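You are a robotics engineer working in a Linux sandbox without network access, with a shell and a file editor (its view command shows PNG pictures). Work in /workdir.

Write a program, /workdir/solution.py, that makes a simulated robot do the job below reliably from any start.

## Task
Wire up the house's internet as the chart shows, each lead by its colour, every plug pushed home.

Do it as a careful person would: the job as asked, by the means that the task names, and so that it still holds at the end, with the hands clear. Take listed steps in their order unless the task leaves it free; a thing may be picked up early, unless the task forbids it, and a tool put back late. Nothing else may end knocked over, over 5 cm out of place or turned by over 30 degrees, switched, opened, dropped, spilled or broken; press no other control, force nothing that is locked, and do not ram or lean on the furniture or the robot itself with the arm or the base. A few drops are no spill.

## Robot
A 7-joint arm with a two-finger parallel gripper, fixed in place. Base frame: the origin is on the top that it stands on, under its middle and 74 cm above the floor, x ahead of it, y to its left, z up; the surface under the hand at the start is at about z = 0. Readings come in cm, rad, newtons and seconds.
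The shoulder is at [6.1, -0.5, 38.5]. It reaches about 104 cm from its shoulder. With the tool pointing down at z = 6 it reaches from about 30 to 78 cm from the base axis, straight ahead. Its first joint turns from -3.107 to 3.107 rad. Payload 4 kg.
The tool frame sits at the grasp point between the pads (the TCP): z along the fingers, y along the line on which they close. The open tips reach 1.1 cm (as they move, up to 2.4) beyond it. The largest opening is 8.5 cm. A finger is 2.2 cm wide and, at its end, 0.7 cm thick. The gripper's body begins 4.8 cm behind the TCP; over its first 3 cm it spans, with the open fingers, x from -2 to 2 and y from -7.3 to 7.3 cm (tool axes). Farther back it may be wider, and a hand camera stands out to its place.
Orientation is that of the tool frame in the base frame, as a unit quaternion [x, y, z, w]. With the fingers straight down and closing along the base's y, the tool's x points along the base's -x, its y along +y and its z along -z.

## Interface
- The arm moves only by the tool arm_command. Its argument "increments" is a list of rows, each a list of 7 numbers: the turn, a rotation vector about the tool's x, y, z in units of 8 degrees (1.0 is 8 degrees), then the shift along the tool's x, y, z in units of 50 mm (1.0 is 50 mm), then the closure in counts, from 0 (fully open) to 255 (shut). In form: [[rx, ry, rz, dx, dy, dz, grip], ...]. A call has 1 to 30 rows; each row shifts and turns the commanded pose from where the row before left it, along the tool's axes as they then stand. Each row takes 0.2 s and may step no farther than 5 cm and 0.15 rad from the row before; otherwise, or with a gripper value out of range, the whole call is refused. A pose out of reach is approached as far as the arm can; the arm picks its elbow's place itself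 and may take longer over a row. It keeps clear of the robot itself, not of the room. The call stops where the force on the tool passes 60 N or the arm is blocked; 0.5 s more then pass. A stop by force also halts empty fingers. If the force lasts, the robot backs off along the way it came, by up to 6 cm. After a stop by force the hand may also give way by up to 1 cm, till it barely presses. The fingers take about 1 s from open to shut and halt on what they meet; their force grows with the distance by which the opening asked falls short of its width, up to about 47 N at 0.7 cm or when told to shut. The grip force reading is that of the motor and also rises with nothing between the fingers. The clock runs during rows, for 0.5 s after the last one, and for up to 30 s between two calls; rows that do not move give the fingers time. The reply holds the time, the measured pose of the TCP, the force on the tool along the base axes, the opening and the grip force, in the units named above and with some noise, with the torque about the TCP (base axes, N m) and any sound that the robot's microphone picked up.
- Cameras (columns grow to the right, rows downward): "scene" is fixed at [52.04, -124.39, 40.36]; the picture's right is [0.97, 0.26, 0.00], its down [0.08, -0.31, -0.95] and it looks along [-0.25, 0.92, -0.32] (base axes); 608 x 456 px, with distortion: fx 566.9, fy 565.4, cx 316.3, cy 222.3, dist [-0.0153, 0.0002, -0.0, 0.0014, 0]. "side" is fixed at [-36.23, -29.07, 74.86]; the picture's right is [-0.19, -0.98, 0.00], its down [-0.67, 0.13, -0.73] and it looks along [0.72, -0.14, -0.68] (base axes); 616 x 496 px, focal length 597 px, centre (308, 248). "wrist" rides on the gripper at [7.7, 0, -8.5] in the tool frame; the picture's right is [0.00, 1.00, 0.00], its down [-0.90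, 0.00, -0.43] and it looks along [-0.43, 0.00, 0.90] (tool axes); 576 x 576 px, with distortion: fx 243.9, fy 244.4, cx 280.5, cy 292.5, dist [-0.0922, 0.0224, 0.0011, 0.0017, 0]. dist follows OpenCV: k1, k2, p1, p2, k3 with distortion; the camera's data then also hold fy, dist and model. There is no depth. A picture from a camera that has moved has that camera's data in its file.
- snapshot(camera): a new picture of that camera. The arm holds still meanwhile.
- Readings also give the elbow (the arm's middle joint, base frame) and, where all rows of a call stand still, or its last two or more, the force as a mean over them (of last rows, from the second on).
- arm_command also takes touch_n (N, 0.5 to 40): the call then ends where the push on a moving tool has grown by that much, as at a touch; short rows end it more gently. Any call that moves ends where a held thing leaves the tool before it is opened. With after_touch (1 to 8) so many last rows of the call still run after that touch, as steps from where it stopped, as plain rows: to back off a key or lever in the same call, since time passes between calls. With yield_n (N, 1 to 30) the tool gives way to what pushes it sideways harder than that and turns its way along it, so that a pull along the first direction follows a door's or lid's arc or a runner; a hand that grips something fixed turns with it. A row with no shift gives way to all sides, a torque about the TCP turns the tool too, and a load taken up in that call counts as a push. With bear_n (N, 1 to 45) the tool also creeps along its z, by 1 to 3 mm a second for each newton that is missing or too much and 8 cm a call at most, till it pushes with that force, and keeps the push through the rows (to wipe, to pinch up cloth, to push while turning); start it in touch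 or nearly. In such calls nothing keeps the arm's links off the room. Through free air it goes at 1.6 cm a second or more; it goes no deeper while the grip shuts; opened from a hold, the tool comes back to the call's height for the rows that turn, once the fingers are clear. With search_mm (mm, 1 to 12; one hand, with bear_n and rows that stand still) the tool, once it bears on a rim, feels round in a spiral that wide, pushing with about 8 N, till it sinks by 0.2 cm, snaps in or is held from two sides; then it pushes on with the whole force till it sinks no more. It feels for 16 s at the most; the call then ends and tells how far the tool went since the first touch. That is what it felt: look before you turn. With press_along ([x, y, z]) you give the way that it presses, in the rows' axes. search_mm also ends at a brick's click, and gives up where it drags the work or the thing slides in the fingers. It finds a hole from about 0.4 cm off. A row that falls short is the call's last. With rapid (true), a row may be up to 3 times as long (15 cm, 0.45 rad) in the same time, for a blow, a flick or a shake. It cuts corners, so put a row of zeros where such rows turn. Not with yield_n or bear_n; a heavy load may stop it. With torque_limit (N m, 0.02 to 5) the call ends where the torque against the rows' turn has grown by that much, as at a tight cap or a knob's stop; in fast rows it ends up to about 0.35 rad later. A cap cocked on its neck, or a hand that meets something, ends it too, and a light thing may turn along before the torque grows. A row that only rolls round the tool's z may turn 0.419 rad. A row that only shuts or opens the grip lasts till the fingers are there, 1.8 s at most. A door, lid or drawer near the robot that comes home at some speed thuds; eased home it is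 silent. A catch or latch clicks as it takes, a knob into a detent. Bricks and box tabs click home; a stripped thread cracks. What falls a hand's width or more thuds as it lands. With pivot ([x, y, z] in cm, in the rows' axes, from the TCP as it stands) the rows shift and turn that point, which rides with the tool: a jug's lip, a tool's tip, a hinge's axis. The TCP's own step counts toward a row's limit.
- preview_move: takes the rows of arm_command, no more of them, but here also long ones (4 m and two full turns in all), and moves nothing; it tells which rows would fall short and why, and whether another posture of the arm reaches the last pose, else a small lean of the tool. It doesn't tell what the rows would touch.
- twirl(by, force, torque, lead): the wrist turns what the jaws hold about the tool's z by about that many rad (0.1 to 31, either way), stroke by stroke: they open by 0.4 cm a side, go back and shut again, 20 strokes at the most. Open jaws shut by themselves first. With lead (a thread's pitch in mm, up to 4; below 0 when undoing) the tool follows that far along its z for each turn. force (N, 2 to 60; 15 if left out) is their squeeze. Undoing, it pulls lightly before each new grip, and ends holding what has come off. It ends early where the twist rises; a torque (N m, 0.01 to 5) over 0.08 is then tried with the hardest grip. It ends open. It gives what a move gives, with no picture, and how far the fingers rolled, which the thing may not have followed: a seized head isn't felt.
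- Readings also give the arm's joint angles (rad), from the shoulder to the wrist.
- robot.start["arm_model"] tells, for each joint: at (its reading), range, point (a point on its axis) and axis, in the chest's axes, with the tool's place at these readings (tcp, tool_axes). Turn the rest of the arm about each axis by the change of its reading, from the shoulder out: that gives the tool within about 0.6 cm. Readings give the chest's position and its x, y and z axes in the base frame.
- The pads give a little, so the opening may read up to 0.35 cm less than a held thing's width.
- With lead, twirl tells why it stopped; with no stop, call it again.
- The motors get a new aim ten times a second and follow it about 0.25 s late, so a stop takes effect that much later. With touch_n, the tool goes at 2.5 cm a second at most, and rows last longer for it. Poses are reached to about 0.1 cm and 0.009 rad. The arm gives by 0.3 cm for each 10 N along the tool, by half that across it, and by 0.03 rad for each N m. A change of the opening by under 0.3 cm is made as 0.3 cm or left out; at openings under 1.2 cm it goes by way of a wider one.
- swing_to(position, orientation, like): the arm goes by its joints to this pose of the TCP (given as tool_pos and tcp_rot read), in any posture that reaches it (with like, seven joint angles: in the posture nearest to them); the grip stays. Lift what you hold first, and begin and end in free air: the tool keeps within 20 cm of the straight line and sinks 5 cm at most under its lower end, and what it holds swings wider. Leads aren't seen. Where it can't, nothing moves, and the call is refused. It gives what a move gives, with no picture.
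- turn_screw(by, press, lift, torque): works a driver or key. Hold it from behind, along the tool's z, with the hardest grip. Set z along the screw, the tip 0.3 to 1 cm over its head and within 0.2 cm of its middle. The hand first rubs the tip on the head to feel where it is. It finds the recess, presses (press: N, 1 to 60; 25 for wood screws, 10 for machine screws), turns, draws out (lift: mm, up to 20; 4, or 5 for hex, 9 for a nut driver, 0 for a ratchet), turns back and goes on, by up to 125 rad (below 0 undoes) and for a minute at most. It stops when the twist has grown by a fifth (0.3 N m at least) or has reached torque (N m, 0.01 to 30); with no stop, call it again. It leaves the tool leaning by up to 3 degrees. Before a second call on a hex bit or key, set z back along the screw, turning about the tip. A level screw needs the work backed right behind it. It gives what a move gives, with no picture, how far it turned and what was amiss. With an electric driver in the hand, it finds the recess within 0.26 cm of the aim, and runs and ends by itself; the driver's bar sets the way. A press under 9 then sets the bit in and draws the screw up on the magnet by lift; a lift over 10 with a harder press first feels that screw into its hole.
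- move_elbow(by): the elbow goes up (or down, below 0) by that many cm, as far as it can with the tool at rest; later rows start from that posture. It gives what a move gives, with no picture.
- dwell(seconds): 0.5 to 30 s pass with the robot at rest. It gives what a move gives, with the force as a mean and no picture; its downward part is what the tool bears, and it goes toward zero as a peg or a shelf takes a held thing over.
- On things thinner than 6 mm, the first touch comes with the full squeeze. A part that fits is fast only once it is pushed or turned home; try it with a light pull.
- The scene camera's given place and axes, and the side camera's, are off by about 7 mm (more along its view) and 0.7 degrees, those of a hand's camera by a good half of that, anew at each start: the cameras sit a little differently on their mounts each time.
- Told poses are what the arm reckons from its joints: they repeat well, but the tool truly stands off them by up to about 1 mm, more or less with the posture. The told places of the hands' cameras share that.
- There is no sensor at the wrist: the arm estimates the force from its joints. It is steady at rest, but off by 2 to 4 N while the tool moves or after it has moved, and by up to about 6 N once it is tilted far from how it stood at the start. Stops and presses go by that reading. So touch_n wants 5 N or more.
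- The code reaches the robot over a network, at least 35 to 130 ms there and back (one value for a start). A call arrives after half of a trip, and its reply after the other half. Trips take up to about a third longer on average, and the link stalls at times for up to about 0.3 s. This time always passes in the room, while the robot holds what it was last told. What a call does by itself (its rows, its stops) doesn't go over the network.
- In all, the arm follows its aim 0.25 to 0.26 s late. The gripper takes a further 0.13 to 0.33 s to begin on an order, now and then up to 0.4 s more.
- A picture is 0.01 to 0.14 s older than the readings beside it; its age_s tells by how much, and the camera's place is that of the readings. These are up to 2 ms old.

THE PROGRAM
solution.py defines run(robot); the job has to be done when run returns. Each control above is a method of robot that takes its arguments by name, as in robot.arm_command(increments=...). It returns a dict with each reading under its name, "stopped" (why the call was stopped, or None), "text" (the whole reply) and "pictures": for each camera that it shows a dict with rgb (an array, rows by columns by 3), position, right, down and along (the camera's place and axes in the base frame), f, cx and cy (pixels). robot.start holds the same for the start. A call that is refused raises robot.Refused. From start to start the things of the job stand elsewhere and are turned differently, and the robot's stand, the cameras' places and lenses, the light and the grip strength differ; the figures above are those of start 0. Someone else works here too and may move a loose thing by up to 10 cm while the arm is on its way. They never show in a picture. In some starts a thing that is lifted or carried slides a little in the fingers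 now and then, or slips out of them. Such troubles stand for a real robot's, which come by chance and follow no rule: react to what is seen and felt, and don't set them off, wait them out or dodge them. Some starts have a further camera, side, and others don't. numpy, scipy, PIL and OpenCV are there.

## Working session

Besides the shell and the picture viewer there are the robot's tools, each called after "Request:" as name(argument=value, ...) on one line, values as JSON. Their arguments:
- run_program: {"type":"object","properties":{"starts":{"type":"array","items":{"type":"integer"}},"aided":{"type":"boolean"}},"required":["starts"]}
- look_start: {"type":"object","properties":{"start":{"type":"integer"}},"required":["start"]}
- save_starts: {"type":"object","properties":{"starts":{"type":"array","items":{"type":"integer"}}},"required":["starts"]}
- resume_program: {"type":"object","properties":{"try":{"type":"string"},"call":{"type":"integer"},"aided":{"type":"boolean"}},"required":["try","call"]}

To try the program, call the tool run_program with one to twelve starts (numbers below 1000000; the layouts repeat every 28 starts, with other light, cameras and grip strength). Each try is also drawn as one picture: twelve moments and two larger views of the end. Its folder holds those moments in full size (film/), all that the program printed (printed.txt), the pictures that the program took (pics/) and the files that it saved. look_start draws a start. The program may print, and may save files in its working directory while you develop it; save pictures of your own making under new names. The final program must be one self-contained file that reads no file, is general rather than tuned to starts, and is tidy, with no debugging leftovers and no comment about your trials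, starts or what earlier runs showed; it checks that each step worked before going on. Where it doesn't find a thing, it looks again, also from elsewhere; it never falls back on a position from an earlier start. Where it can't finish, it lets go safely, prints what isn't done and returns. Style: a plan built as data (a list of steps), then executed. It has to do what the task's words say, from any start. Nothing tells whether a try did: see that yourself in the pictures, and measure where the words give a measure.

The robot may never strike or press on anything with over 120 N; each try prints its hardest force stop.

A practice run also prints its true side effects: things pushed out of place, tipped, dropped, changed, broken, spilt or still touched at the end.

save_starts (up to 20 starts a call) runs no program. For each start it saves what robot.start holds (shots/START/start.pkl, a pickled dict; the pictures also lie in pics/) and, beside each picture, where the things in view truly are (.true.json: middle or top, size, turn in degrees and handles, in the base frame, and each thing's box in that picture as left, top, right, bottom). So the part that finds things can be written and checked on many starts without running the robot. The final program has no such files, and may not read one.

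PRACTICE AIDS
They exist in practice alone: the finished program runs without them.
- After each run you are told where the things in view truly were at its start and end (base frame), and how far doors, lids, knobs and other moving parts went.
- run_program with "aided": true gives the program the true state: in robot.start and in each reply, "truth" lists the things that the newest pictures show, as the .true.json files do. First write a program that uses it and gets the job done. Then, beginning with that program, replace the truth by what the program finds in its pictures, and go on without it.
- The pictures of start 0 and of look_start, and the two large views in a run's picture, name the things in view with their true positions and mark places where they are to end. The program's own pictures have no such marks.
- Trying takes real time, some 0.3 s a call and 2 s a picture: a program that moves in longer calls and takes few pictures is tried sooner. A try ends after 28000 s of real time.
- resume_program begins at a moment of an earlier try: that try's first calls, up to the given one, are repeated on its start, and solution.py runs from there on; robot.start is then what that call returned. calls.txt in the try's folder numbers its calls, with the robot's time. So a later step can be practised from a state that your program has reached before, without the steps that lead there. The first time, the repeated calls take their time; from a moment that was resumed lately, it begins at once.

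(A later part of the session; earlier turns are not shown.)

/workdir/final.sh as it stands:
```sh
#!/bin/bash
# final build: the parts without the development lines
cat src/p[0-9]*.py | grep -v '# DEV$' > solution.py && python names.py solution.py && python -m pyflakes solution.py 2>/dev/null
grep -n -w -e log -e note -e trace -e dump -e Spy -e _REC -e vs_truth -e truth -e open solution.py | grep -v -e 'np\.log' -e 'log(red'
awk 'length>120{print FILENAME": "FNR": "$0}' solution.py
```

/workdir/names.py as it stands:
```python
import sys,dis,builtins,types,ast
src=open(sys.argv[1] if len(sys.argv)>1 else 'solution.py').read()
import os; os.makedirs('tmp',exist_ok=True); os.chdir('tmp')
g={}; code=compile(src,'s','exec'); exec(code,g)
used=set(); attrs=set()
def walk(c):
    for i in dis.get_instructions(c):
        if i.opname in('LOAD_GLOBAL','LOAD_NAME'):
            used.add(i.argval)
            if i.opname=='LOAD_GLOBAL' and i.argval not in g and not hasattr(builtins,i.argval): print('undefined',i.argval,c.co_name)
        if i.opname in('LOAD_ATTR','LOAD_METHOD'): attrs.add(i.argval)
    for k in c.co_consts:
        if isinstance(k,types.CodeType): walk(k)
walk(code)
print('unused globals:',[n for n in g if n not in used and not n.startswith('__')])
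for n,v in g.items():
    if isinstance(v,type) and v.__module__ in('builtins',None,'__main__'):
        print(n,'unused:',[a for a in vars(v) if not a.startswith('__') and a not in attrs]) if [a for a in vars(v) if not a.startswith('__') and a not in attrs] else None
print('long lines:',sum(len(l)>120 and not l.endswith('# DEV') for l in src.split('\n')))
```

Request:
run_program(starts=[1131,1159,1187,1121,1149,1177,1205,1122,1139,1167,1123,1145], aided=true)

```text
start 1131: the program ran to its end; ended at 954 s after 737 calls; force stops 0; side effects: none; picture: runs/048_start1131/film.png
truly, at the start (base frame, cm): yellow lead middle [26.4, -24.2, 0.4]; yellow plug middle [24.2, -11.8, 0.7], turned -9.0 degrees; yellow plug middle [32.1, -13.0, 0.7], turned -9.0 degrees; blue lead middle [55.1, -27.4, 0.5]; blue plug middle [55.8, -14.8, 0.7], turned -22.0 degrees; blue plug middle [63.3, -17.8, 0.7], turned -21.0 degrees; green lead middle [22.8, -35.3, 0.4]; green plug middle [16.7, -24.3, 0.7], turned 10.0 degrees; green plug middle [24.6, -22.7, 0.8], turned 9.0 degrees; red lead middle [72.9, -28.5, 0.4]; red plug middle [67.9, -16.9, 0.7], turned 5.0 degrees; red plug middle [75.9, -16.2, 0.7], turned 5.0 degrees; grey lead middle [47.7, -29.0, 0.5]; grey plug middle [41.8, -17.6, 0.7], turned 11.0 degrees; grey plug middle [49.6, -17.0, 0.8], turned 11.0 degrees; wiring chart middle [41.8, 16.6, 13.3], turned 10.0 degrees
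truly, at the end (base frame, cm): yellow lead middle [25.9, -20.0, 1.8]; yellow plug middle [19.5, -8.3, 3.4], turned 0.0 degrees; yellow plug middle [32.0, -8.3, 3.4], turned 0.0 degrees; blue lead middle [48.0, -18.8, 1.7]; blue plug middle [36.2, -8.3, 3.4], turned 0.0 degrees; blue plug middle [59.5, -8.3, 3.4], turned -1.0 degrees; green lead middle [52.8, -18.3, 2.4]; green plug middle [39.5, -8.3, 3.4], turned 1.0 degrees; green plug middle [66.1, -8.3, 3.4], turned -1.0 degrees; red lead middle [51.5, -19.3, 1.9]; red plug middle [42.9, -8.3, 3.4], turned 2.0 degrees; red plug middle [56.3, -8.3, 3.4], turned 0.0 degrees; grey lead middle [59.2, -18.2, 1.8]; grey plug middle [46.1, -8.3, 3.4], turned 0.0 degrees; grey plug middle [72.7, -8.3, 3.4], turned -1.0 degrees; wiring chart middle [41.8, 16.6, 13.3], turned 10.0 degrees
red lead: the arm met resistance on its way
All ten plugs are home.

start 1159: the program ran to its end; ended at 1129 s after 892 calls; force stops 0; side effects: none; picture: runs/048_start1159/film.png
truly, at the start (base frame, cm): yellow lead middle [26.4, -24.2, 0.4]; yellow plug middle [24.2, -11.8, 0.7], turned -9.0 degrees; yellow plug middle [32.1, -13.0, 0.7], turned -9.0 degrees; blue lead middle [55.1, -27.4, 0.5]; blue plug middle [55.8, -14.8, 0.7], turned -22.0 degrees; blue plug middle [63.3, -17.8, 0.7], turned -21.0 degrees; green lead middle [22.8, -35.3, 0.4]; green plug middle [16.7, -24.3, 0.7], turned 10.0 degrees; green plug middle [24.6, -22.7, 0.8], turned 9.0 degrees; red lead middle [72.9, -28.5, 0.4]; red plug middle [67.9, -16.9, 0.7], turned 5.0 degrees; red plug middle [75.9, -16.2, 0.7], turned 5.0 degrees; grey lead middle [47.7, -29.0, 0.5]; grey plug middle [41.8, -17.6, 0.7], turned 11.0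 degrees; grey plug middle [49.6, -17.0, 0.8], turned 11.0 degrees; wiring chart middle [41.8, 16.6, 13.3], turned 10.0 degrees
truly, at the end (base frame, cm): yellow lead middle [25.9, -20.0, 1.8]; yellow plug middle [19.5, -8.3, 3.4], turned 0.0 degrees; yellow plug middle [32.0, -8.3, 3.4], turned 0.0 degrees; blue lead middle [47.8, -18.8, 1.7]; blue plug middle [36.2, -8.3, 3.4], turned 1.0 degrees; blue plug middle [59.5, -8.3, 3.4], turned -1.0 degrees; green lead middle [53.2, -18.3, 2.3]; green plug middle [39.6, -8.3, 3.3], turned 2.0 degrees; green plug middle [66.1, -8.3, 3.4], turned -1.0 degrees; red lead middle [49.6, -20.0, 1.7]; red plug middle [42.9, -8.4, 3.4], turned 2.0 degrees; red plug middle [56.2, -8.3, 3.4], turned 0.0 degrees; grey lead middle [57.6, -17.3, 2.8]; grey plug middle [46.1, -8.3, 3.4], turned 0.0 degrees; grey plug middle [72.7, -8.3, 3.4], turned -2.0 degrees; wiring chart middle [41.8, 16.6, 13.3], turned 10.0 degrees
grey lead: the fingers met something on their way down
grey lead: the plug does not go in
All ten plugs are home.

start 1187: the program ran to its end; ended at 973 s after 737 calls; force stops 0; side effects: none; picture: runs/048_start1187/film.png
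truly, at the start (base frame, cm): yellow lead middle [26.4, -24.2, 0.4]; yellow plug middle [24.2, -11.8, 0.7], turned -9.0 degrees; yellow plug middle [32.1, -13.0, 0.7], turned -9.0 degrees; blue lead middle [55.1, -27.4, 0.5]; blue plug middle [55.8, -14.8, 0.7], turned -22.0 degrees; blue plug middle [63.3, -17.8, 0.7], turned -21.0 degrees; green lead middle [22.8, -35.3, 0.4]; green plug middle [16.7, -24.3, 0.7], turned 10.0 degrees; green plug middle [24.6, -22.7, 0.8], turned 9.0 degrees; red lead middle [72.9, -28.5, 0.4]; red plug middle [67.9, -16.9, 0.7], turned 5.0 degrees; red plug middle [75.9, -16.2, 0.7], turned 5.0 degrees; grey lead middle [47.7, -29.0, 0.5]; grey plug middle [41.8, -17.6, 0.7], turned 11.0 degrees; grey plug middle [49.6, -17.0, 0.8], turned 11.0 degrees
truly, at the end (base frame, cm): yellow lead middle [25.8, -20.0, 1.8]; yellow plug middle [19.4, -8.3, 3.4], turned -2.0 degrees; yellow plug middle [32.0, -8.3, 3.4], turned 0.0 degrees; blue lead middle [47.9, -18.8, 1.6]; blue plug middle [36.2, -8.3, 3.4], turned 1.0 degrees; blue plug middle [59.6, -8.3, 3.4], turned 0.0 degrees; green lead middle [52.8, -18.3, 2.4]; green plug middle [39.5, -8.3, 3.4], turned 0.0 degrees; green plug middle [66.1, -8.3, 3.4], turned -1.0 degrees; red lead middle [49.5, -19.9, 1.7]; red plug middle [42.8, -8.3, 3.4], turned 0.0 degrees; red plug middle [56.3, -8.3, 3.4], turned 0.0 degrees; grey lead middle [59.2, -18.2, 1.8]; grey plug middle [46.1, -8.3, 3.4], turned 1.0 degrees; grey plug middle [72.7, -8.3, 3.4], turned -1.0 degrees; wiring chart middle [41.8, 16.6, 13.3], turned 10.0 degrees
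yellow lead: the plug slipped out of the fingers
green lead: the fingers closed on nothing
All ten plugs are home.

start 1121: the program ran to its end; ended at 1142 s after 910 calls; force stops 0; side effects: none; picture: runs/048_start1121/film.png
truly, at the start (base frame, cm): yellow lead middle [22.9, -35.5, 0.5]; yellow plug middle [25.9, -23.5, 0.8], turned -32.0 degrees; yellow plug middle [33.7, -28.1, 0.7], turned -40.0 degrees; blue lead middle [41.3, -60.5, 0.6]; blue plug middle [45.7, -48.2, 0.7], turned -37.0 degrees; blue plug middle [51.3, -53.7, 0.8], turned -35.0 degrees; green lead middle [16.5, -30.9, 0.5]; green plug middle [16.0, -17.9, 0.7], turned -14.0 degrees; green plug middle [23.5, -21.0, 0.7], turned -15.0 degrees; red lead middle [46.1, -69.0, 0.6]; red plug middle [55.0, -60.0, 0.7], turned -61.0 degrees; red plug middle [58.1, -66.4, 0.7], turned -58.0 degrees; grey lead middle [30.9, -49.7, 0.4]; grey plug middle [36.7, -38.5, 0.7], turned -46.0 degrees; grey plug middle [42.2, -44.2, 0.7], turned -46.0 degrees; wiring chart middle [60.6, -16.0, 13.3], turned -36.0 degrees
truly, at the end (base frame, cm): yellow lead middle [21.9, -28.9, 1.8]; yellow plug middle [25.6, -16.1, 3.4], turned -45.0 degrees; yellow plug middle [34.5, -24.9, 3.4], turned -45.0 degrees; blue lead middle [37.9, -41.1, 1.8]; blue plug middle [37.4, -27.9, 3.4], turned -46.0 degrees; blue plug middle [53.9, -44.4, 3.4], turned -47.0 degrees; green lead middle [42.2, -46.8, 2.6]; green plug middle [39.8, -30.3, 3.5], turned -45.0 degrees; green plug middle [58.6, -49.1, 3.4], turned -45.0 degrees; red lead middle [39.1, -45.1, 2.0]; red plug middle [42.1, -32.6, 3.4], turned -44.0 degrees; red plug middle [51.6, -42.1, 3.4], turned -46.0 degrees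; grey lead middle [46.0, -49.9, 2.0]; grey plug middle [44.4, -34.9, 3.4], turned -47.0 degrees; grey plug middle [63.2, -53.7, 3.4], turned -47.0 degrees; wiring chart middle [60.6, -16.0, 13.3], turned -36.0 degrees
blue lead: the plug does not go in
red lead: the fingers met something on their way down
red lead: the fingers met something on their way down
All ten plugs are home.

start 1149: the program ran to its end; ended at 1195 s after 935 calls; force stops 0; side effects: none; picture: runs/048_start1149/film.png
truly, at the start (base frame, cm): yellow lead middle [22.9, -35.5, 0.5]; yellow plug middle [25.9, -23.5, 0.8], turned -32.0 degrees; yellow plug middle [33.7, -28.1, 0.7], turned -40.0 degrees; blue lead middle [41.3, -60.5, 0.6]; blue plug middle [45.7, -48.2, 0.7], turned -37.0 degrees; blue plug middle [51.3, -53.7, 0.8], turned -35.0 degrees; green lead middle [16.5, -30.9, 0.5]; green plug middle [16.0, -17.9, 0.7], turned -14.0 degrees; green plug middle [23.5, -21.0, 0.7], turned -15.0 degrees; red lead middle [46.1, -69.0, 0.6]; red plug middle [55.0, -60.0, 0.7], turned -61.0 degrees; red plug middle [58.1, -66.4, 0.7], turned -58.0 degrees; grey lead middle [30.9, -49.7, 0.4]; grey plug middle [36.7, -38.5, 0.7], turned -46.0 degrees; grey plug middle [42.2, -44.2, 0.7], turned -46.0 degrees
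truly, at the end (base frame, cm): yellow lead middle [21.8, -28.8, 1.8]; yellow plug middle [25.6, -16.1, 3.4], turned -45.0 degrees; yellow plug middle [34.5, -24.9, 3.4], turned -45.0 degrees; blue lead middle [38.0, -43.5, 1.6]; blue plug middle [37.5, -28.0, 3.4], turned -43.0 degrees; blue plug middle [53.9, -44.4, 3.4], turned -46.0 degrees; green lead middle [42.3, -46.8, 2.4]; green plug middle [39.8, -30.2, 3.4], turned -45.0 degrees; green plug middle [58.5, -49.0, 3.4], turned -47.0 degrees; red lead middle [38.7, -45.6, 1.7]; red plug middle [42.1, -32.6, 3.4], turned -43.0 degrees; red plug middle [51.6, -42.1, 3.4], turned -45.0 degrees; grey lead middle [46.8, -51.3, 1.8]; grey plug middle [44.5, -34.9, 3.4], turned -44.0 degrees; grey plug middle [63.2, -53.7, 3.4], turned -47.0 degrees; wiring chart middle [60.6, -16.0, 13.3], turned -36.0 degrees
grey lead: the fingers met something on their way down
red lead: the arm met resistance on its way
red lead: the arm met resistance on its way
green lead: the plug does not go in
All ten plugs are home.

start 1177: the program ran to its end; ended at 924 s after 698 calls; force stops 0; side effects: none; picture: runs/048_start1177/film.png
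truly, at the start (base frame, cm): yellow lead middle [22.9, -35.5, 0.5]; yellow plug middle [25.9, -23.5, 0.8], turned -32.0 degrees; yellow plug middle [33.7, -28.1, 0.7], turned -40.0 degrees; blue lead middle [41.3, -60.5, 0.6]; blue plug middle [45.7, -48.2, 0.7], turned -37.0 degrees; blue plug middle [51.3, -53.7, 0.8], turned -35.0 degrees; green lead middle [16.5, -30.9, 0.5]; green plug middle [16.0, -17.9, 0.7], turned -14.0 degrees; green plug middle [23.5, -21.0, 0.7], turned -15.0 degrees; red lead middle [46.1, -69.0, 0.6]; red plug middle [55.0, -60.0, 0.7], turned -61.0 degrees; red plug middle [58.1, -66.4, 0.7], turned -58.0 degrees; grey lead middle [30.9, -49.7, 0.4]; grey plug middle [36.7, -38.5, 0.7], turned -46.0 degrees; grey plug middle [42.2, -44.2, 0.7], turned -46.0 degrees
truly, at the end (base frame, cm): yellow lead middle [21.8, -28.8, 1.8]; yellow plug middle [25.6, -16.1, 3.4], turned -45.0 degrees; yellow plug middle [34.5, -24.9, 3.4], turned -45.0 degrees; blue lead middle [38.2, -43.5, 1.6]; blue plug middle [37.5, -27.9, 3.4], turned -44.0 degrees; blue plug middle [53.9, -44.4, 3.4], turned -45.0 degrees; green lead middle [42.2, -46.8, 2.3]; green plug middle [39.8, -30.3, 3.3], turned -45.0 degrees; green plug middle [58.6, -49.1, 3.4], turned -45.0 degrees; red lead middle [38.5, -45.4, 1.7]; red plug middle [42.1, -32.6, 3.4], turned -45.0 degrees; red plug middle [51.6, -42.1, 3.4], turned -45.0 degrees; grey lead middle [46.9, -51.4, 1.7]; grey plug middle [44.5, -34.9, 3.4], turned -44.0 degrees; grey plug middle [63.2, -53.7, 3.4], turned -47.0 degrees; wiring chart middle [60.6, -16.0, 13.3], turned -36.0 degrees
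green lead: the fingers closed on more than the plug
All ten plugs are home.

start 1205: the program ran to its end; ended at 995 s after 736 calls; force stops 0; side effects: none; picture: runs/048_start1205/film.png
truly, at the start (base frame, cm): yellow lead middle [22.9, -35.5, 0.5]; yellow plug middle [25.9, -23.5, 0.8], turned -32.0 degrees; yellow plug middle [33.7, -28.1, 0.7], turned -40.0 degrees; blue lead middle [41.3, -60.5, 0.6]; blue plug middle [45.7, -48.2, 0.7], turned -37.0 degrees; blue plug middle [51.3, -53.7, 0.8], turned -35.0 degrees; green lead middle [16.5, -30.9, 0.5]; green plug middle [16.0, -17.9, 0.7], turned -14.0 degrees; green plug middle [23.5, -21.0, 0.7], turned -15.0 degrees; red lead middle [46.1, -69.0, 0.6]; red plug middle [55.0, -60.0, 0.7], turned -61.0 degrees; red plug middle [58.1, -66.4, 0.7], turned -58.0 degrees; grey lead middle [30.9, -49.7, 0.4]; grey plug middle [36.7, -38.5, 0.7], turned -46.0 degrees; grey plug middle [42.2, -44.2, 0.7], turned -46.0 degrees
truly, at the end (base frame, cm): yellow lead middle [21.8, -28.8, 1.8]; yellow plug middle [25.6, -16.1, 3.4], turned -45.0 degrees; yellow plug middle [34.5, -24.9, 3.4], turned -45.0 degrees; blue lead middle [38.2, -43.6, 1.6]; blue plug middle [37.5, -27.9, 3.4], turned -44.0 degrees; blue plug middle [53.9, -44.4, 3.4], turned -45.0 degrees; green lead middle [42.2, -46.8, 2.4]; green plug middle [39.8, -30.3, 3.4], turned -43.0 degrees; green plug middle [58.6, -49.1, 3.4], turned -46.0 degrees; red lead middle [38.4, -45.3, 1.8]; red plug middle [42.1, -32.6, 3.4], turned -44.0 degrees; red plug middle [51.6, -42.1, 3.4], turned -45.0 degrees; grey lead middle [46.8, -51.3, 1.8]; grey plug middle [44.5, -34.9, 3.4], turned -44.0 degrees; grey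 plug middle [63.2, -53.7, 3.4], turned -46.0 degrees; wiring chart middle [60.6, -16.0, 13.3], turned -36.0 degrees
grey lead: the fingers met something on their way down
All ten plugs are home.

start 1122: the program ran to its end; ended at 968 s after 762 calls; force stops 0; side effects: none; picture: runs/048_start1122/film.png
truly, at the start (base frame, cm): yellow lead middle [20.7, -37.6, 0.4]; yellow plug middle [28.3, -27.5, 0.7], turned -55.0 degrees; yellow plug middle [32.8, -34.0, 0.7], turned -55.0 degrees; blue lead middle [44.6, -66.8, 0.4]; blue plug middle [45.6, -54.3, 0.7], turned -22.0 degrees; blue plug middle [52.3, -57.0, 0.8], turned -20.0 degrees; green lead middle [13.5, -42.9, 0.3]; green plug middle [19.4, -31.7, 0.7], turned -48.0 degrees; green plug middle [24.9, -37.8, 0.8], turned -46.0 degrees; red lead middle [47.7, -69.0, 0.5]; red plug middle [57.7, -60.0, 0.7], turned -60.0 degrees; red plug middle [59.7, -68.6, 0.7], turned -67.0 degrees; grey lead middle [36.0, -52.2, 0.4]; grey plug middle [38.5, -39.8, 0.7], turned -30.0 degrees; grey plug middle [45.4, -43.8, 0.7], turned -30.0 degrees
truly, at the end (base frame, cm): yellow lead middle [25.4, -32.4, 1.8]; yellow plug middle [29.2, -19.6, 3.4], turned -45.0 degrees; yellow plug middle [38.0, -28.5, 3.4], turned -45.0 degrees; blue lead middle [41.8, -47.1, 1.6]; blue plug middle [41.0, -31.4, 3.4], turned -46.0 degrees; blue plug middle [57.5, -47.9, 3.4], turned -46.0 degrees; green lead middle [45.6, -50.2, 2.4]; green plug middle [43.3, -33.8, 3.4], turned -45.0 degrees; green plug middle [62.1, -52.6, 3.4], turned -47.0 degrees; red lead middle [42.0, -48.9, 1.7]; red plug middle [45.7, -36.1, 3.4], turned -44.0 degrees; red plug middle [55.1, -45.6, 3.4], turned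 -45.0 degrees; grey lead middle [50.3, -54.8, 1.8]; grey plug middle [48.0, -38.5, 3.4], turned -44.0 degrees; grey plug middle [66.7, -57.3, 3.4], turned -47.0 degrees; wiring chart middle [60.3, -17.2, 13.3], turned -46.0 degrees
green lead: the plug does not go in
All ten plugs are home.

start 1139: the program ran to its end; ended at 1406 s after 1100 calls; force stops 0; side effects: none; picture: runs/048_start1139/film.png
truly, at the start (base frame, cm): yellow lead middle [7.6, -39.5, 0.5]; yellow plug middle [17.4, -32.6, 0.7], turned -77.0 degrees; yellow plug middle [20.7, -39.4, 0.7], turned -73.0 degrees; blue lead middle [32.9, -64.5, 0.4]; blue plug middle [36.5, -52.4, 0.7], turned -35.0 degrees; blue plug middle [43.0, -57.0, 0.7], turned -35.0 degrees; green lead middle [4.2, -32.0, 0.5]; green plug middle [10.3, -20.8, 0.7], turned -44.0 degrees; green plug middle [13.6, -25.3, 0.7], turned -33.0 degrees; red lead middle [38.6, -74.3, 0.4]; red plug middle [37.2, -61.8, 0.7], turned -11.0 degrees; red plug middle [45.0, -63.4, 0.7], turned -12.0 degrees; grey lead middle [26.9, -53.4, 0.4]; grey plug middle [27.7, -40.8, 0.7], turned -22.0 degrees; grey plug middle [35.1, -43.9, 0.7], turned -22.0 degrees; wiring chart middle [45.8, -17.1, 13.3], turned -39.0 degrees
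truly, at the end (base frame, cm): yellow lead middle [14.5, -35.5, 1.6]; yellow plug middle [18.6, -23.2, 3.4], turned -44.0 degrees; yellow plug middle [27.4, -32.0, 3.4], turned -45.0 degrees; blue lead middle [31.2, -50.7, 1.5]; blue plug middle [30.4, -35.0, 3.4], turned -45.0 degrees; blue plug middle [46.7, -51.5, 3.4], turned -47.0 degrees; green lead middle [35.0, -53.8, 2.3]; green plug middle [32.7, -37.3, 3.3], turned -45.0 degrees; green plug middle [51.5, -56.1, 3.4], turned -46.0 degrees; red lead middle [31.6, -52.6, 1.7]; red plug middle [35.0, -39.7, 3.4], turned -45.0 degrees; red plug middle [44.6, -49.2, 3.4], turned -45.0 degrees; grey lead middle [40.3, -58.8, 1.8]; grey plug middle [37.4, -42.0, 3.4], turned -43.0 degrees; grey plug middle [56.2, -60.8, 3.4], turned -47.0 degrees; wiring chart middle [45.8, -17.1, 13.3], turned -39.0 degrees
grey lead: the plug does not go in
grey lead: the fingers closed on nothing
grey lead: the arm met resistance on its way
grey lead: the fingers met something on their way down
grey lead: the fingers met something on their way down
grey lead: the fingers met something on their way down
grey lead: the arm met resistance on its way
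grey lead: the arm met resistance on its way
All ten plugs are home.

start 1167: the program ran to its end; ended at 1070 s after 839 calls; force stops 0; side effects: none; picture: runs/048_start1167/film.png
truly, at the start (base frame, cm): yellow lead middle [7.6, -39.5, 0.5]; yellow plug middle [17.4, -32.6, 0.7], turned -77.0 degrees; yellow plug middle [20.7, -39.4, 0.7], turned -73.0 degrees; blue lead middle [32.9, -64.5, 0.4]; blue plug middle [36.5, -52.4, 0.7], turned -35.0 degrees; blue plug middle [43.0, -57.0, 0.7], turned -35.0 degrees; green lead middle [4.2, -32.0, 0.5]; green plug middle [10.3, -20.8, 0.7], turned -44.0 degrees; green plug middle [13.6, -25.3, 0.7], turned -33.0 degrees; red lead middle [38.6, -74.3, 0.4]; red plug middle [37.2, -61.8, 0.7], turned -11.0 degrees; red plug middle [45.0, -63.4, 0.7], turned -12.0 degrees; grey lead middle [26.9, -53.4, 0.4]; grey plug middle [27.7, -40.9, 0.7], turned -22.0 degrees; grey plug middle [35.1, -43.9, 0.7], turned -22.0 degrees; wiring chart middle [45.8, -17.1, 13.3], turned -39.0 degrees
truly, at the end (base frame, cm): yellow lead middle [14.6, -35.7, 1.7]; yellow plug middle [18.6, -23.2, 3.4], turned -45.0 degrees; yellow plug middle [27.4, -32.0, 3.4], turned -45.0 degrees; blue lead middle [31.1, -50.7, 1.6]; blue plug middle [30.4, -35.0, 3.4], turned -44.0 degrees; blue plug middle [46.8, -51.5, 3.4], turned -46.0 degrees; green lead middle [35.1, -53.8, 2.4]; green plug middle [32.7, -37.3, 3.4], turned -45.0 degrees; green plug middle [51.5, -56.1, 3.4], turned -46.0 degrees; red lead middle [31.6, -52.7, 1.8]; red plug middle [35.0, -39.7, 3.4], turned -45.0 degrees; red plug middle [44.6, -49.2, 3.4], turned -45.0 degrees; grey lead middle [40.1, -58.5, 1.9]; grey plug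 middle [37.4, -42.0, 3.4], turned -45.0 degrees; grey plug middle [56.1, -60.8, 3.4], turned -47.0 degrees; wiring chart middle [45.8, -17.1, 13.3], turned -39.0 degrees
red lead: the plug slipped out of the fingers
grey lead: the plug does not go in
All ten plugs are home.

start 1123: the program ran to its end; ended at 1082 s after 798 calls; force stops 0; side effects: none; picture: runs/048_start1123/film.png
truly, at the start (base frame, cm): yellow lead middle [6.3, -48.4, 0.4]; yellow plug middle [20.2, -48.0, 0.7], turned -102.0 degrees; yellow plug middle [14.7, -56.9, 0.8], turned -108.0 degrees; blue lead middle [34.8, -61.9, 0.4]; blue plug middle [44.4, -53.7, 0.7], turned -68.0 degrees; blue plug middle [47.4, -61.2, 0.7], turned -68.0 degrees; green lead middle [11.4, -39.9, 0.4]; green plug middle [12.9, -27.4, 0.7], turned -25.0 degrees; green plug middle [20.2, -30.9, 0.7], turned -25.0 degrees; red lead middle [48.4, -75.6, 0.4]; red plug middle [55.9, -65.4, 0.7], turned -55.0 degrees; red plug middle [60.5, -72.0, 0.7], turned -55.0 degrees; grey lead middle [23.6, -55.7, 0.4]; grey plug middle [32.8, -47.0, 0.7], turned -64.0 degrees; grey plug middle [36.0, -54.3, 0.7], turned -66.0 degrees
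truly, at the end (base frame, cm): yellow lead middle [18.0, -39.0, 1.7]; yellow plug middle [22.1, -26.7, 3.4], turned -44.0 degrees; yellow plug middle [30.9, -35.5, 3.4], turned -45.0 degrees; blue lead middle [34.8, -54.3, 1.7]; blue plug middle [33.9, -38.5, 3.4], turned -46.0 degrees; blue plug middle [50.4, -55.0, 3.4], turned -46.0 degrees; green lead middle [39.0, -57.7, 2.2]; green plug middle [36.2, -40.9, 3.3], turned -45.0 degrees; green plug middle [55.1, -59.7, 3.4], turned -46.0 degrees; red lead middle [36.3, -56.6, 2.1]; red plug middle [38.6, -43.2, 3.4], turned -43.0 degrees; red plug middle [48.1, -52.7, 3.4], turned -45.0 degrees; grey lead middle [43.2, -61.9, 1.9]; grey plug middle [40.9, -45.5, 3.4], turned -44.0 degrees; grey plug middle [59.7, -64.3, 3.4], turned -47.0 degrees
All ten plugs are home.

start 1145: the program ran to its end; ended at 1049 s after 831 calls; force stops 0; side effects: none; picture: runs/048_start1145/film.png
truly, at the start (base frame, cm): yellow lead middle [21.9, -35.6, 0.4]; yellow plug middle [31.2, -26.9, 0.7], turned -65.0 degrees; yellow plug middle [34.5, -34.2, 0.7], turned -65.0 degrees; blue lead middle [41.9, -65.8, 0.5]; blue plug middle [43.4, -53.2, 0.7], turned -26.0 degrees; blue plug middle [50.6, -56.8, 0.7], turned -26.0 degrees; green lead middle [7.0, -33.0, 0.4]; green plug middle [18.0, -26.8, 0.7], turned -79.0 degrees; green plug middle [19.5, -34.7, 0.7], turned -79.0 degrees; red lead middle [47.4, -67.1, 0.4]; red plug middle [56.2, -57.9, 0.7], turned -62.0 degrees; red plug middle [59.8, -65.1, 0.7], turned -61.0 degrees; grey lead middle [35.6, -52.9, 0.4]; grey plug middle [40.1, -41.1, 0.7], turned -40.0 degrees; grey plug middle [46.3, -46.2, 0.7], turned -40.0 degrees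; wiring chart middle [62.8, -19.0, 13.3], turned -51.0 degrees
truly, at the end (base frame, cm): yellow lead middle [25.4, -32.4, 1.8]; yellow plug middle [29.2, -19.6, 3.4], turned -45.0 degrees; yellow plug middle [38.0, -28.5, 3.4], turned -45.0 degrees; blue lead middle [42.5, -47.2, 1.6]; blue plug middle [41.0, -31.5, 3.4], turned -45.0 degrees; blue plug middle [57.4, -47.9, 3.4], turned -46.0 degrees; green lead middle [45.7, -50.3, 2.5]; green plug middle [43.3, -33.8, 3.4], turned -44.0 degrees; green plug middle [62.1, -52.6, 3.4], turned -46.0 degrees; red lead middle [42.2, -49.1, 1.8]; red plug middle [45.7, -36.1, 3.4], turned -44.0 degrees; red plug middle [55.1, -45.6, 3.4], turned -45.0 degrees; grey lead middle [49.9, -50.9, 2.7]; grey plug middle [48.0, -38.5, 3.4], turned -43.0 degrees; grey plug middle [66.8, -57.3, 3.4], turned -46.0 degrees; wiring chart middle [62.8, -19.0, 13.3], turned -51.0 degrees
blue lead: the arm met resistance on its way
All ten plugs are home.
```

```bash
cd /workdir && python tops.py "[('048_start1131',range(2,8)),('048_start1159',range(3,9)),('048_start1139',range(2,17))]" 4 0.27 2>/dev/null; grep -c pinned runs/048_*/log.txt | paste -sd' '; grep -h -e FATAL -e 'STEP FAILED' runs/048_*/log.txt | head
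```

```text
runs/048_start1121/log.txt:4 runs/048_start1122/log.txt:1 runs/048_start1123/log.txt:0 runs/048_start1131/log.txt:0 runs/048_start1139/log.txt:0 runs/048_start1145/log.txt:0 runs/048_start1149/log.txt:3 runs/048_start1159/log.txt:0 runs/048_start1167/log.txt:0 runs/048_start1177/log.txt:0 runs/048_start1187/log.txt:0 runs/048_start1205/log.txt:1
```

View /workdir/tmp/a.png

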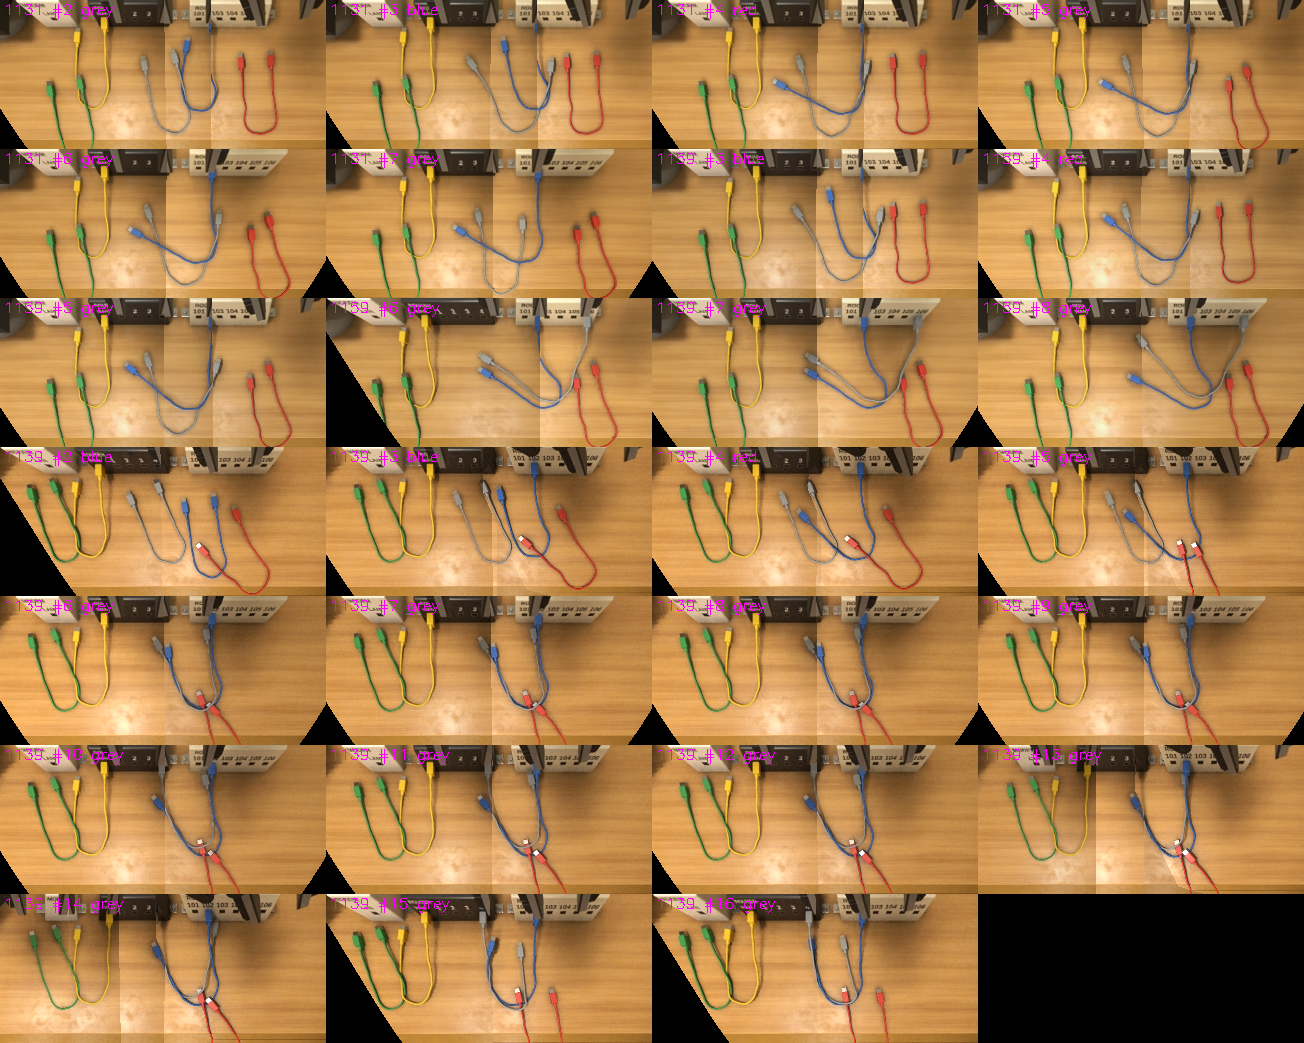

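```bash
cd /workdir && awk '/^(grey|blue|red|green|yellow) t /{n++} n>=6 && n<=16' runs/048_start1139/log.txt | cut -c1-150 | grep -v -e '^  ends' -e '^  for'
```

```text
grey t 276 snap 53 call 230 
  plug [6.8, -4.2, 0.7] [23.0, 1.0, -0.0] q 0.9 TRUE d=[-0.19, -0.06, 0.05] yaw+0 tilt90
  grip 20 boot in cost 1.16 way 0.0  
  felt 0.21 0.13 9
  felt -0.05 -0.05 9
  felt 0.12 0.18 9
  felt -0.1 -0.1 9
  felt -0.11 -0.11 9
  felt -0.13 -0.15 9
  felt 0.03 0.17 9
  felt -0.27 -0.26 9
  felt -0.32 -0.29 9
  TROUBLE the plug does not go in [33.2, -6.1, 5.4]
  spot [17.0, -12.0] 0 c 1.16
grey t 464 snap 58 call 371 
  plug [19.5, -3.5, 0.6] [9.0, 0.0, -3.0] q 0.83 ok
  cover 9.25
  grip 25 boot in cost 3.4 way 0.35 slide [-3.4 -0.9] 
  took 0.0
  TROUBLE the fingers closed on nothing [19.2, -6.7, 3.1]
    [393 arm_] stopped in row 1: the held thing left the tool
grey t 495 snap 64 call 399 
  plug [19.8, -3.2, 0.7] [9.0, -0.0, -3.0] q 0.81 TRUE d=[-0.16, -0.05, 0.05] yaw+1 tilt90
  cover 13.37
  grip 39 body SHIFT cost 5.14 way 0.74 slide [-4.8 -1.3] 
    [421 arm_] stopped in row 3: touch
  TROUBLE the arm met resistance on its way [19.4, -6.0, 3.2]
grey t 533 snap 70 call 430 
  plug [19.3, -3.1, 0.6] [11.0, -1.0, -3.0] q 0.82 TRUE d=[-0.17, -0.03, 0.08] yaw-0 tilt90
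  cover 7.83
  grip 24 boot in cost 5.03 way 0.71 slide [-3.4 -0.9] 
    [450 arm_] stopped in row 11: touch
  TROUBLE the fingers met something on their way down [18.5, -6.2, 4.2]
grey t 563 snap 76 call 457 
  plug [6.3, -6.2, 0.7] [32.0, -0.0, -2.0] q 0.89 TRUE d=[-0.17, -0.02, 0.06] yaw+0 tilt90
  cover 0.08
  grip 9 body in cost 0.8 way 0.04  
    [492 arm_] heard: snap
grey t 611 snap 83 call 498 
  plug [19.3, -2.6, 0.7] [14.0, 1.0, -4.0] q 0.87 ok
  cover 8.59
  grip 25 boot in cost 3.54 way 0.45 slide [-3.4 -0.9] 
    [518 arm_] stopped in row 11: touch
  TROUBLE the fingers met something on their way down [18.5, -5.6, 4.1]
grey t 644 snap 89 call 525 
  plug [19.3, -2.5, 0.6] [14.0, 2.0, -4.0] q 0.88 TRUE d=[-0.16, -0.06, 0.11] yaw+2 tilt90
  cover 9.29
  grip 25 boot in cost 5.31 way 0.33 slide [-3.4 -0.9] 
    [548 arm_] stopped in row 11: touch
  TROUBLE the fingers met something on their way down [18.5, -5.6, 4.1]
grey t 680 snap 96 call 555 
  plug [19.3, -2.6, 0.6] [15.0, 1.0, -4.0] q 0.87 ok
  cover 9.13
  grip [-6.5, 0.1] cable SHIFT cost 5.89 way 0.91  
  took 0.36
  tug [-6.0, -10.0] to [18.0, -12.0] c 0.72
    [581 arm_] stopped in row 5: touch
  TROUBLE the arm met resistance on its way [20.0, -9.2, 4.2]
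grey t 724 snap 102 call 589 
  traced 11.5 [9.16, -14.11, 0.91]
  traced 33.0 [19.94, -12.52, 1.02]
  plug [19.8, -2.4, 1.0] [4.0, -8.0, -13.0] q 0.75 TRUE d=[-0.33, -0.03, -0.08] yaw+0 tilt87
  cover 18.46
  grip [-4.3, 0.0] cable SHIFT cost 5.85 way 0.86  
  took 0.31
  tug [4.0, -7.0] to [22.0, -10.0] c 1.42
    [619 arm_] stopped in row 5: touch
  TROUBLE the arm met resistance on its way [20.9, -6.9, 3.6]
grey t 777 snap 110 call 627 
  traced 11.5 [9.15, -14.23, 1.02]
  traced 4.5 [7.49, -7.78, 3.05]
  traced 4.5 [7.53, -7.74, 2.96]
  plug [21.9, -2.6, 0.9] [-9.0, 8.0, -1.0] q 0.76 TRUE d=[-0.09, -0.21, 0.02] yaw+1 tilt83
  cover 6.99
  grip [-12.7, 0.1] cable SHIFT cost 3.0 way 0.0  
  took 0.29
  tug [-6.0, -13.0] to [18.0, -16.0] c 1.88
grey t 830 snap 119 call 667 
  plug [16.4, -8.7, 0.7] [5.0, 1.0, -2.0] q 0.86 ok
  grip 0 body SHIFT cost 1.6 way 0.0  
  spot [16.4, -10.5] 0 c 0.39
```

```bash
cd /workdir && ./final.sh; cp solution.py tmp/final_3.py; rm -rf src_v10; cp -r src src_v10; diff tmp/final_2.py tmp/final_3.py | grep -c '^[<>]'
```

```text
unused globals: ['run']
long lines: 0
1201:        """About how many cables are in the way of the open fingers."""
43
```

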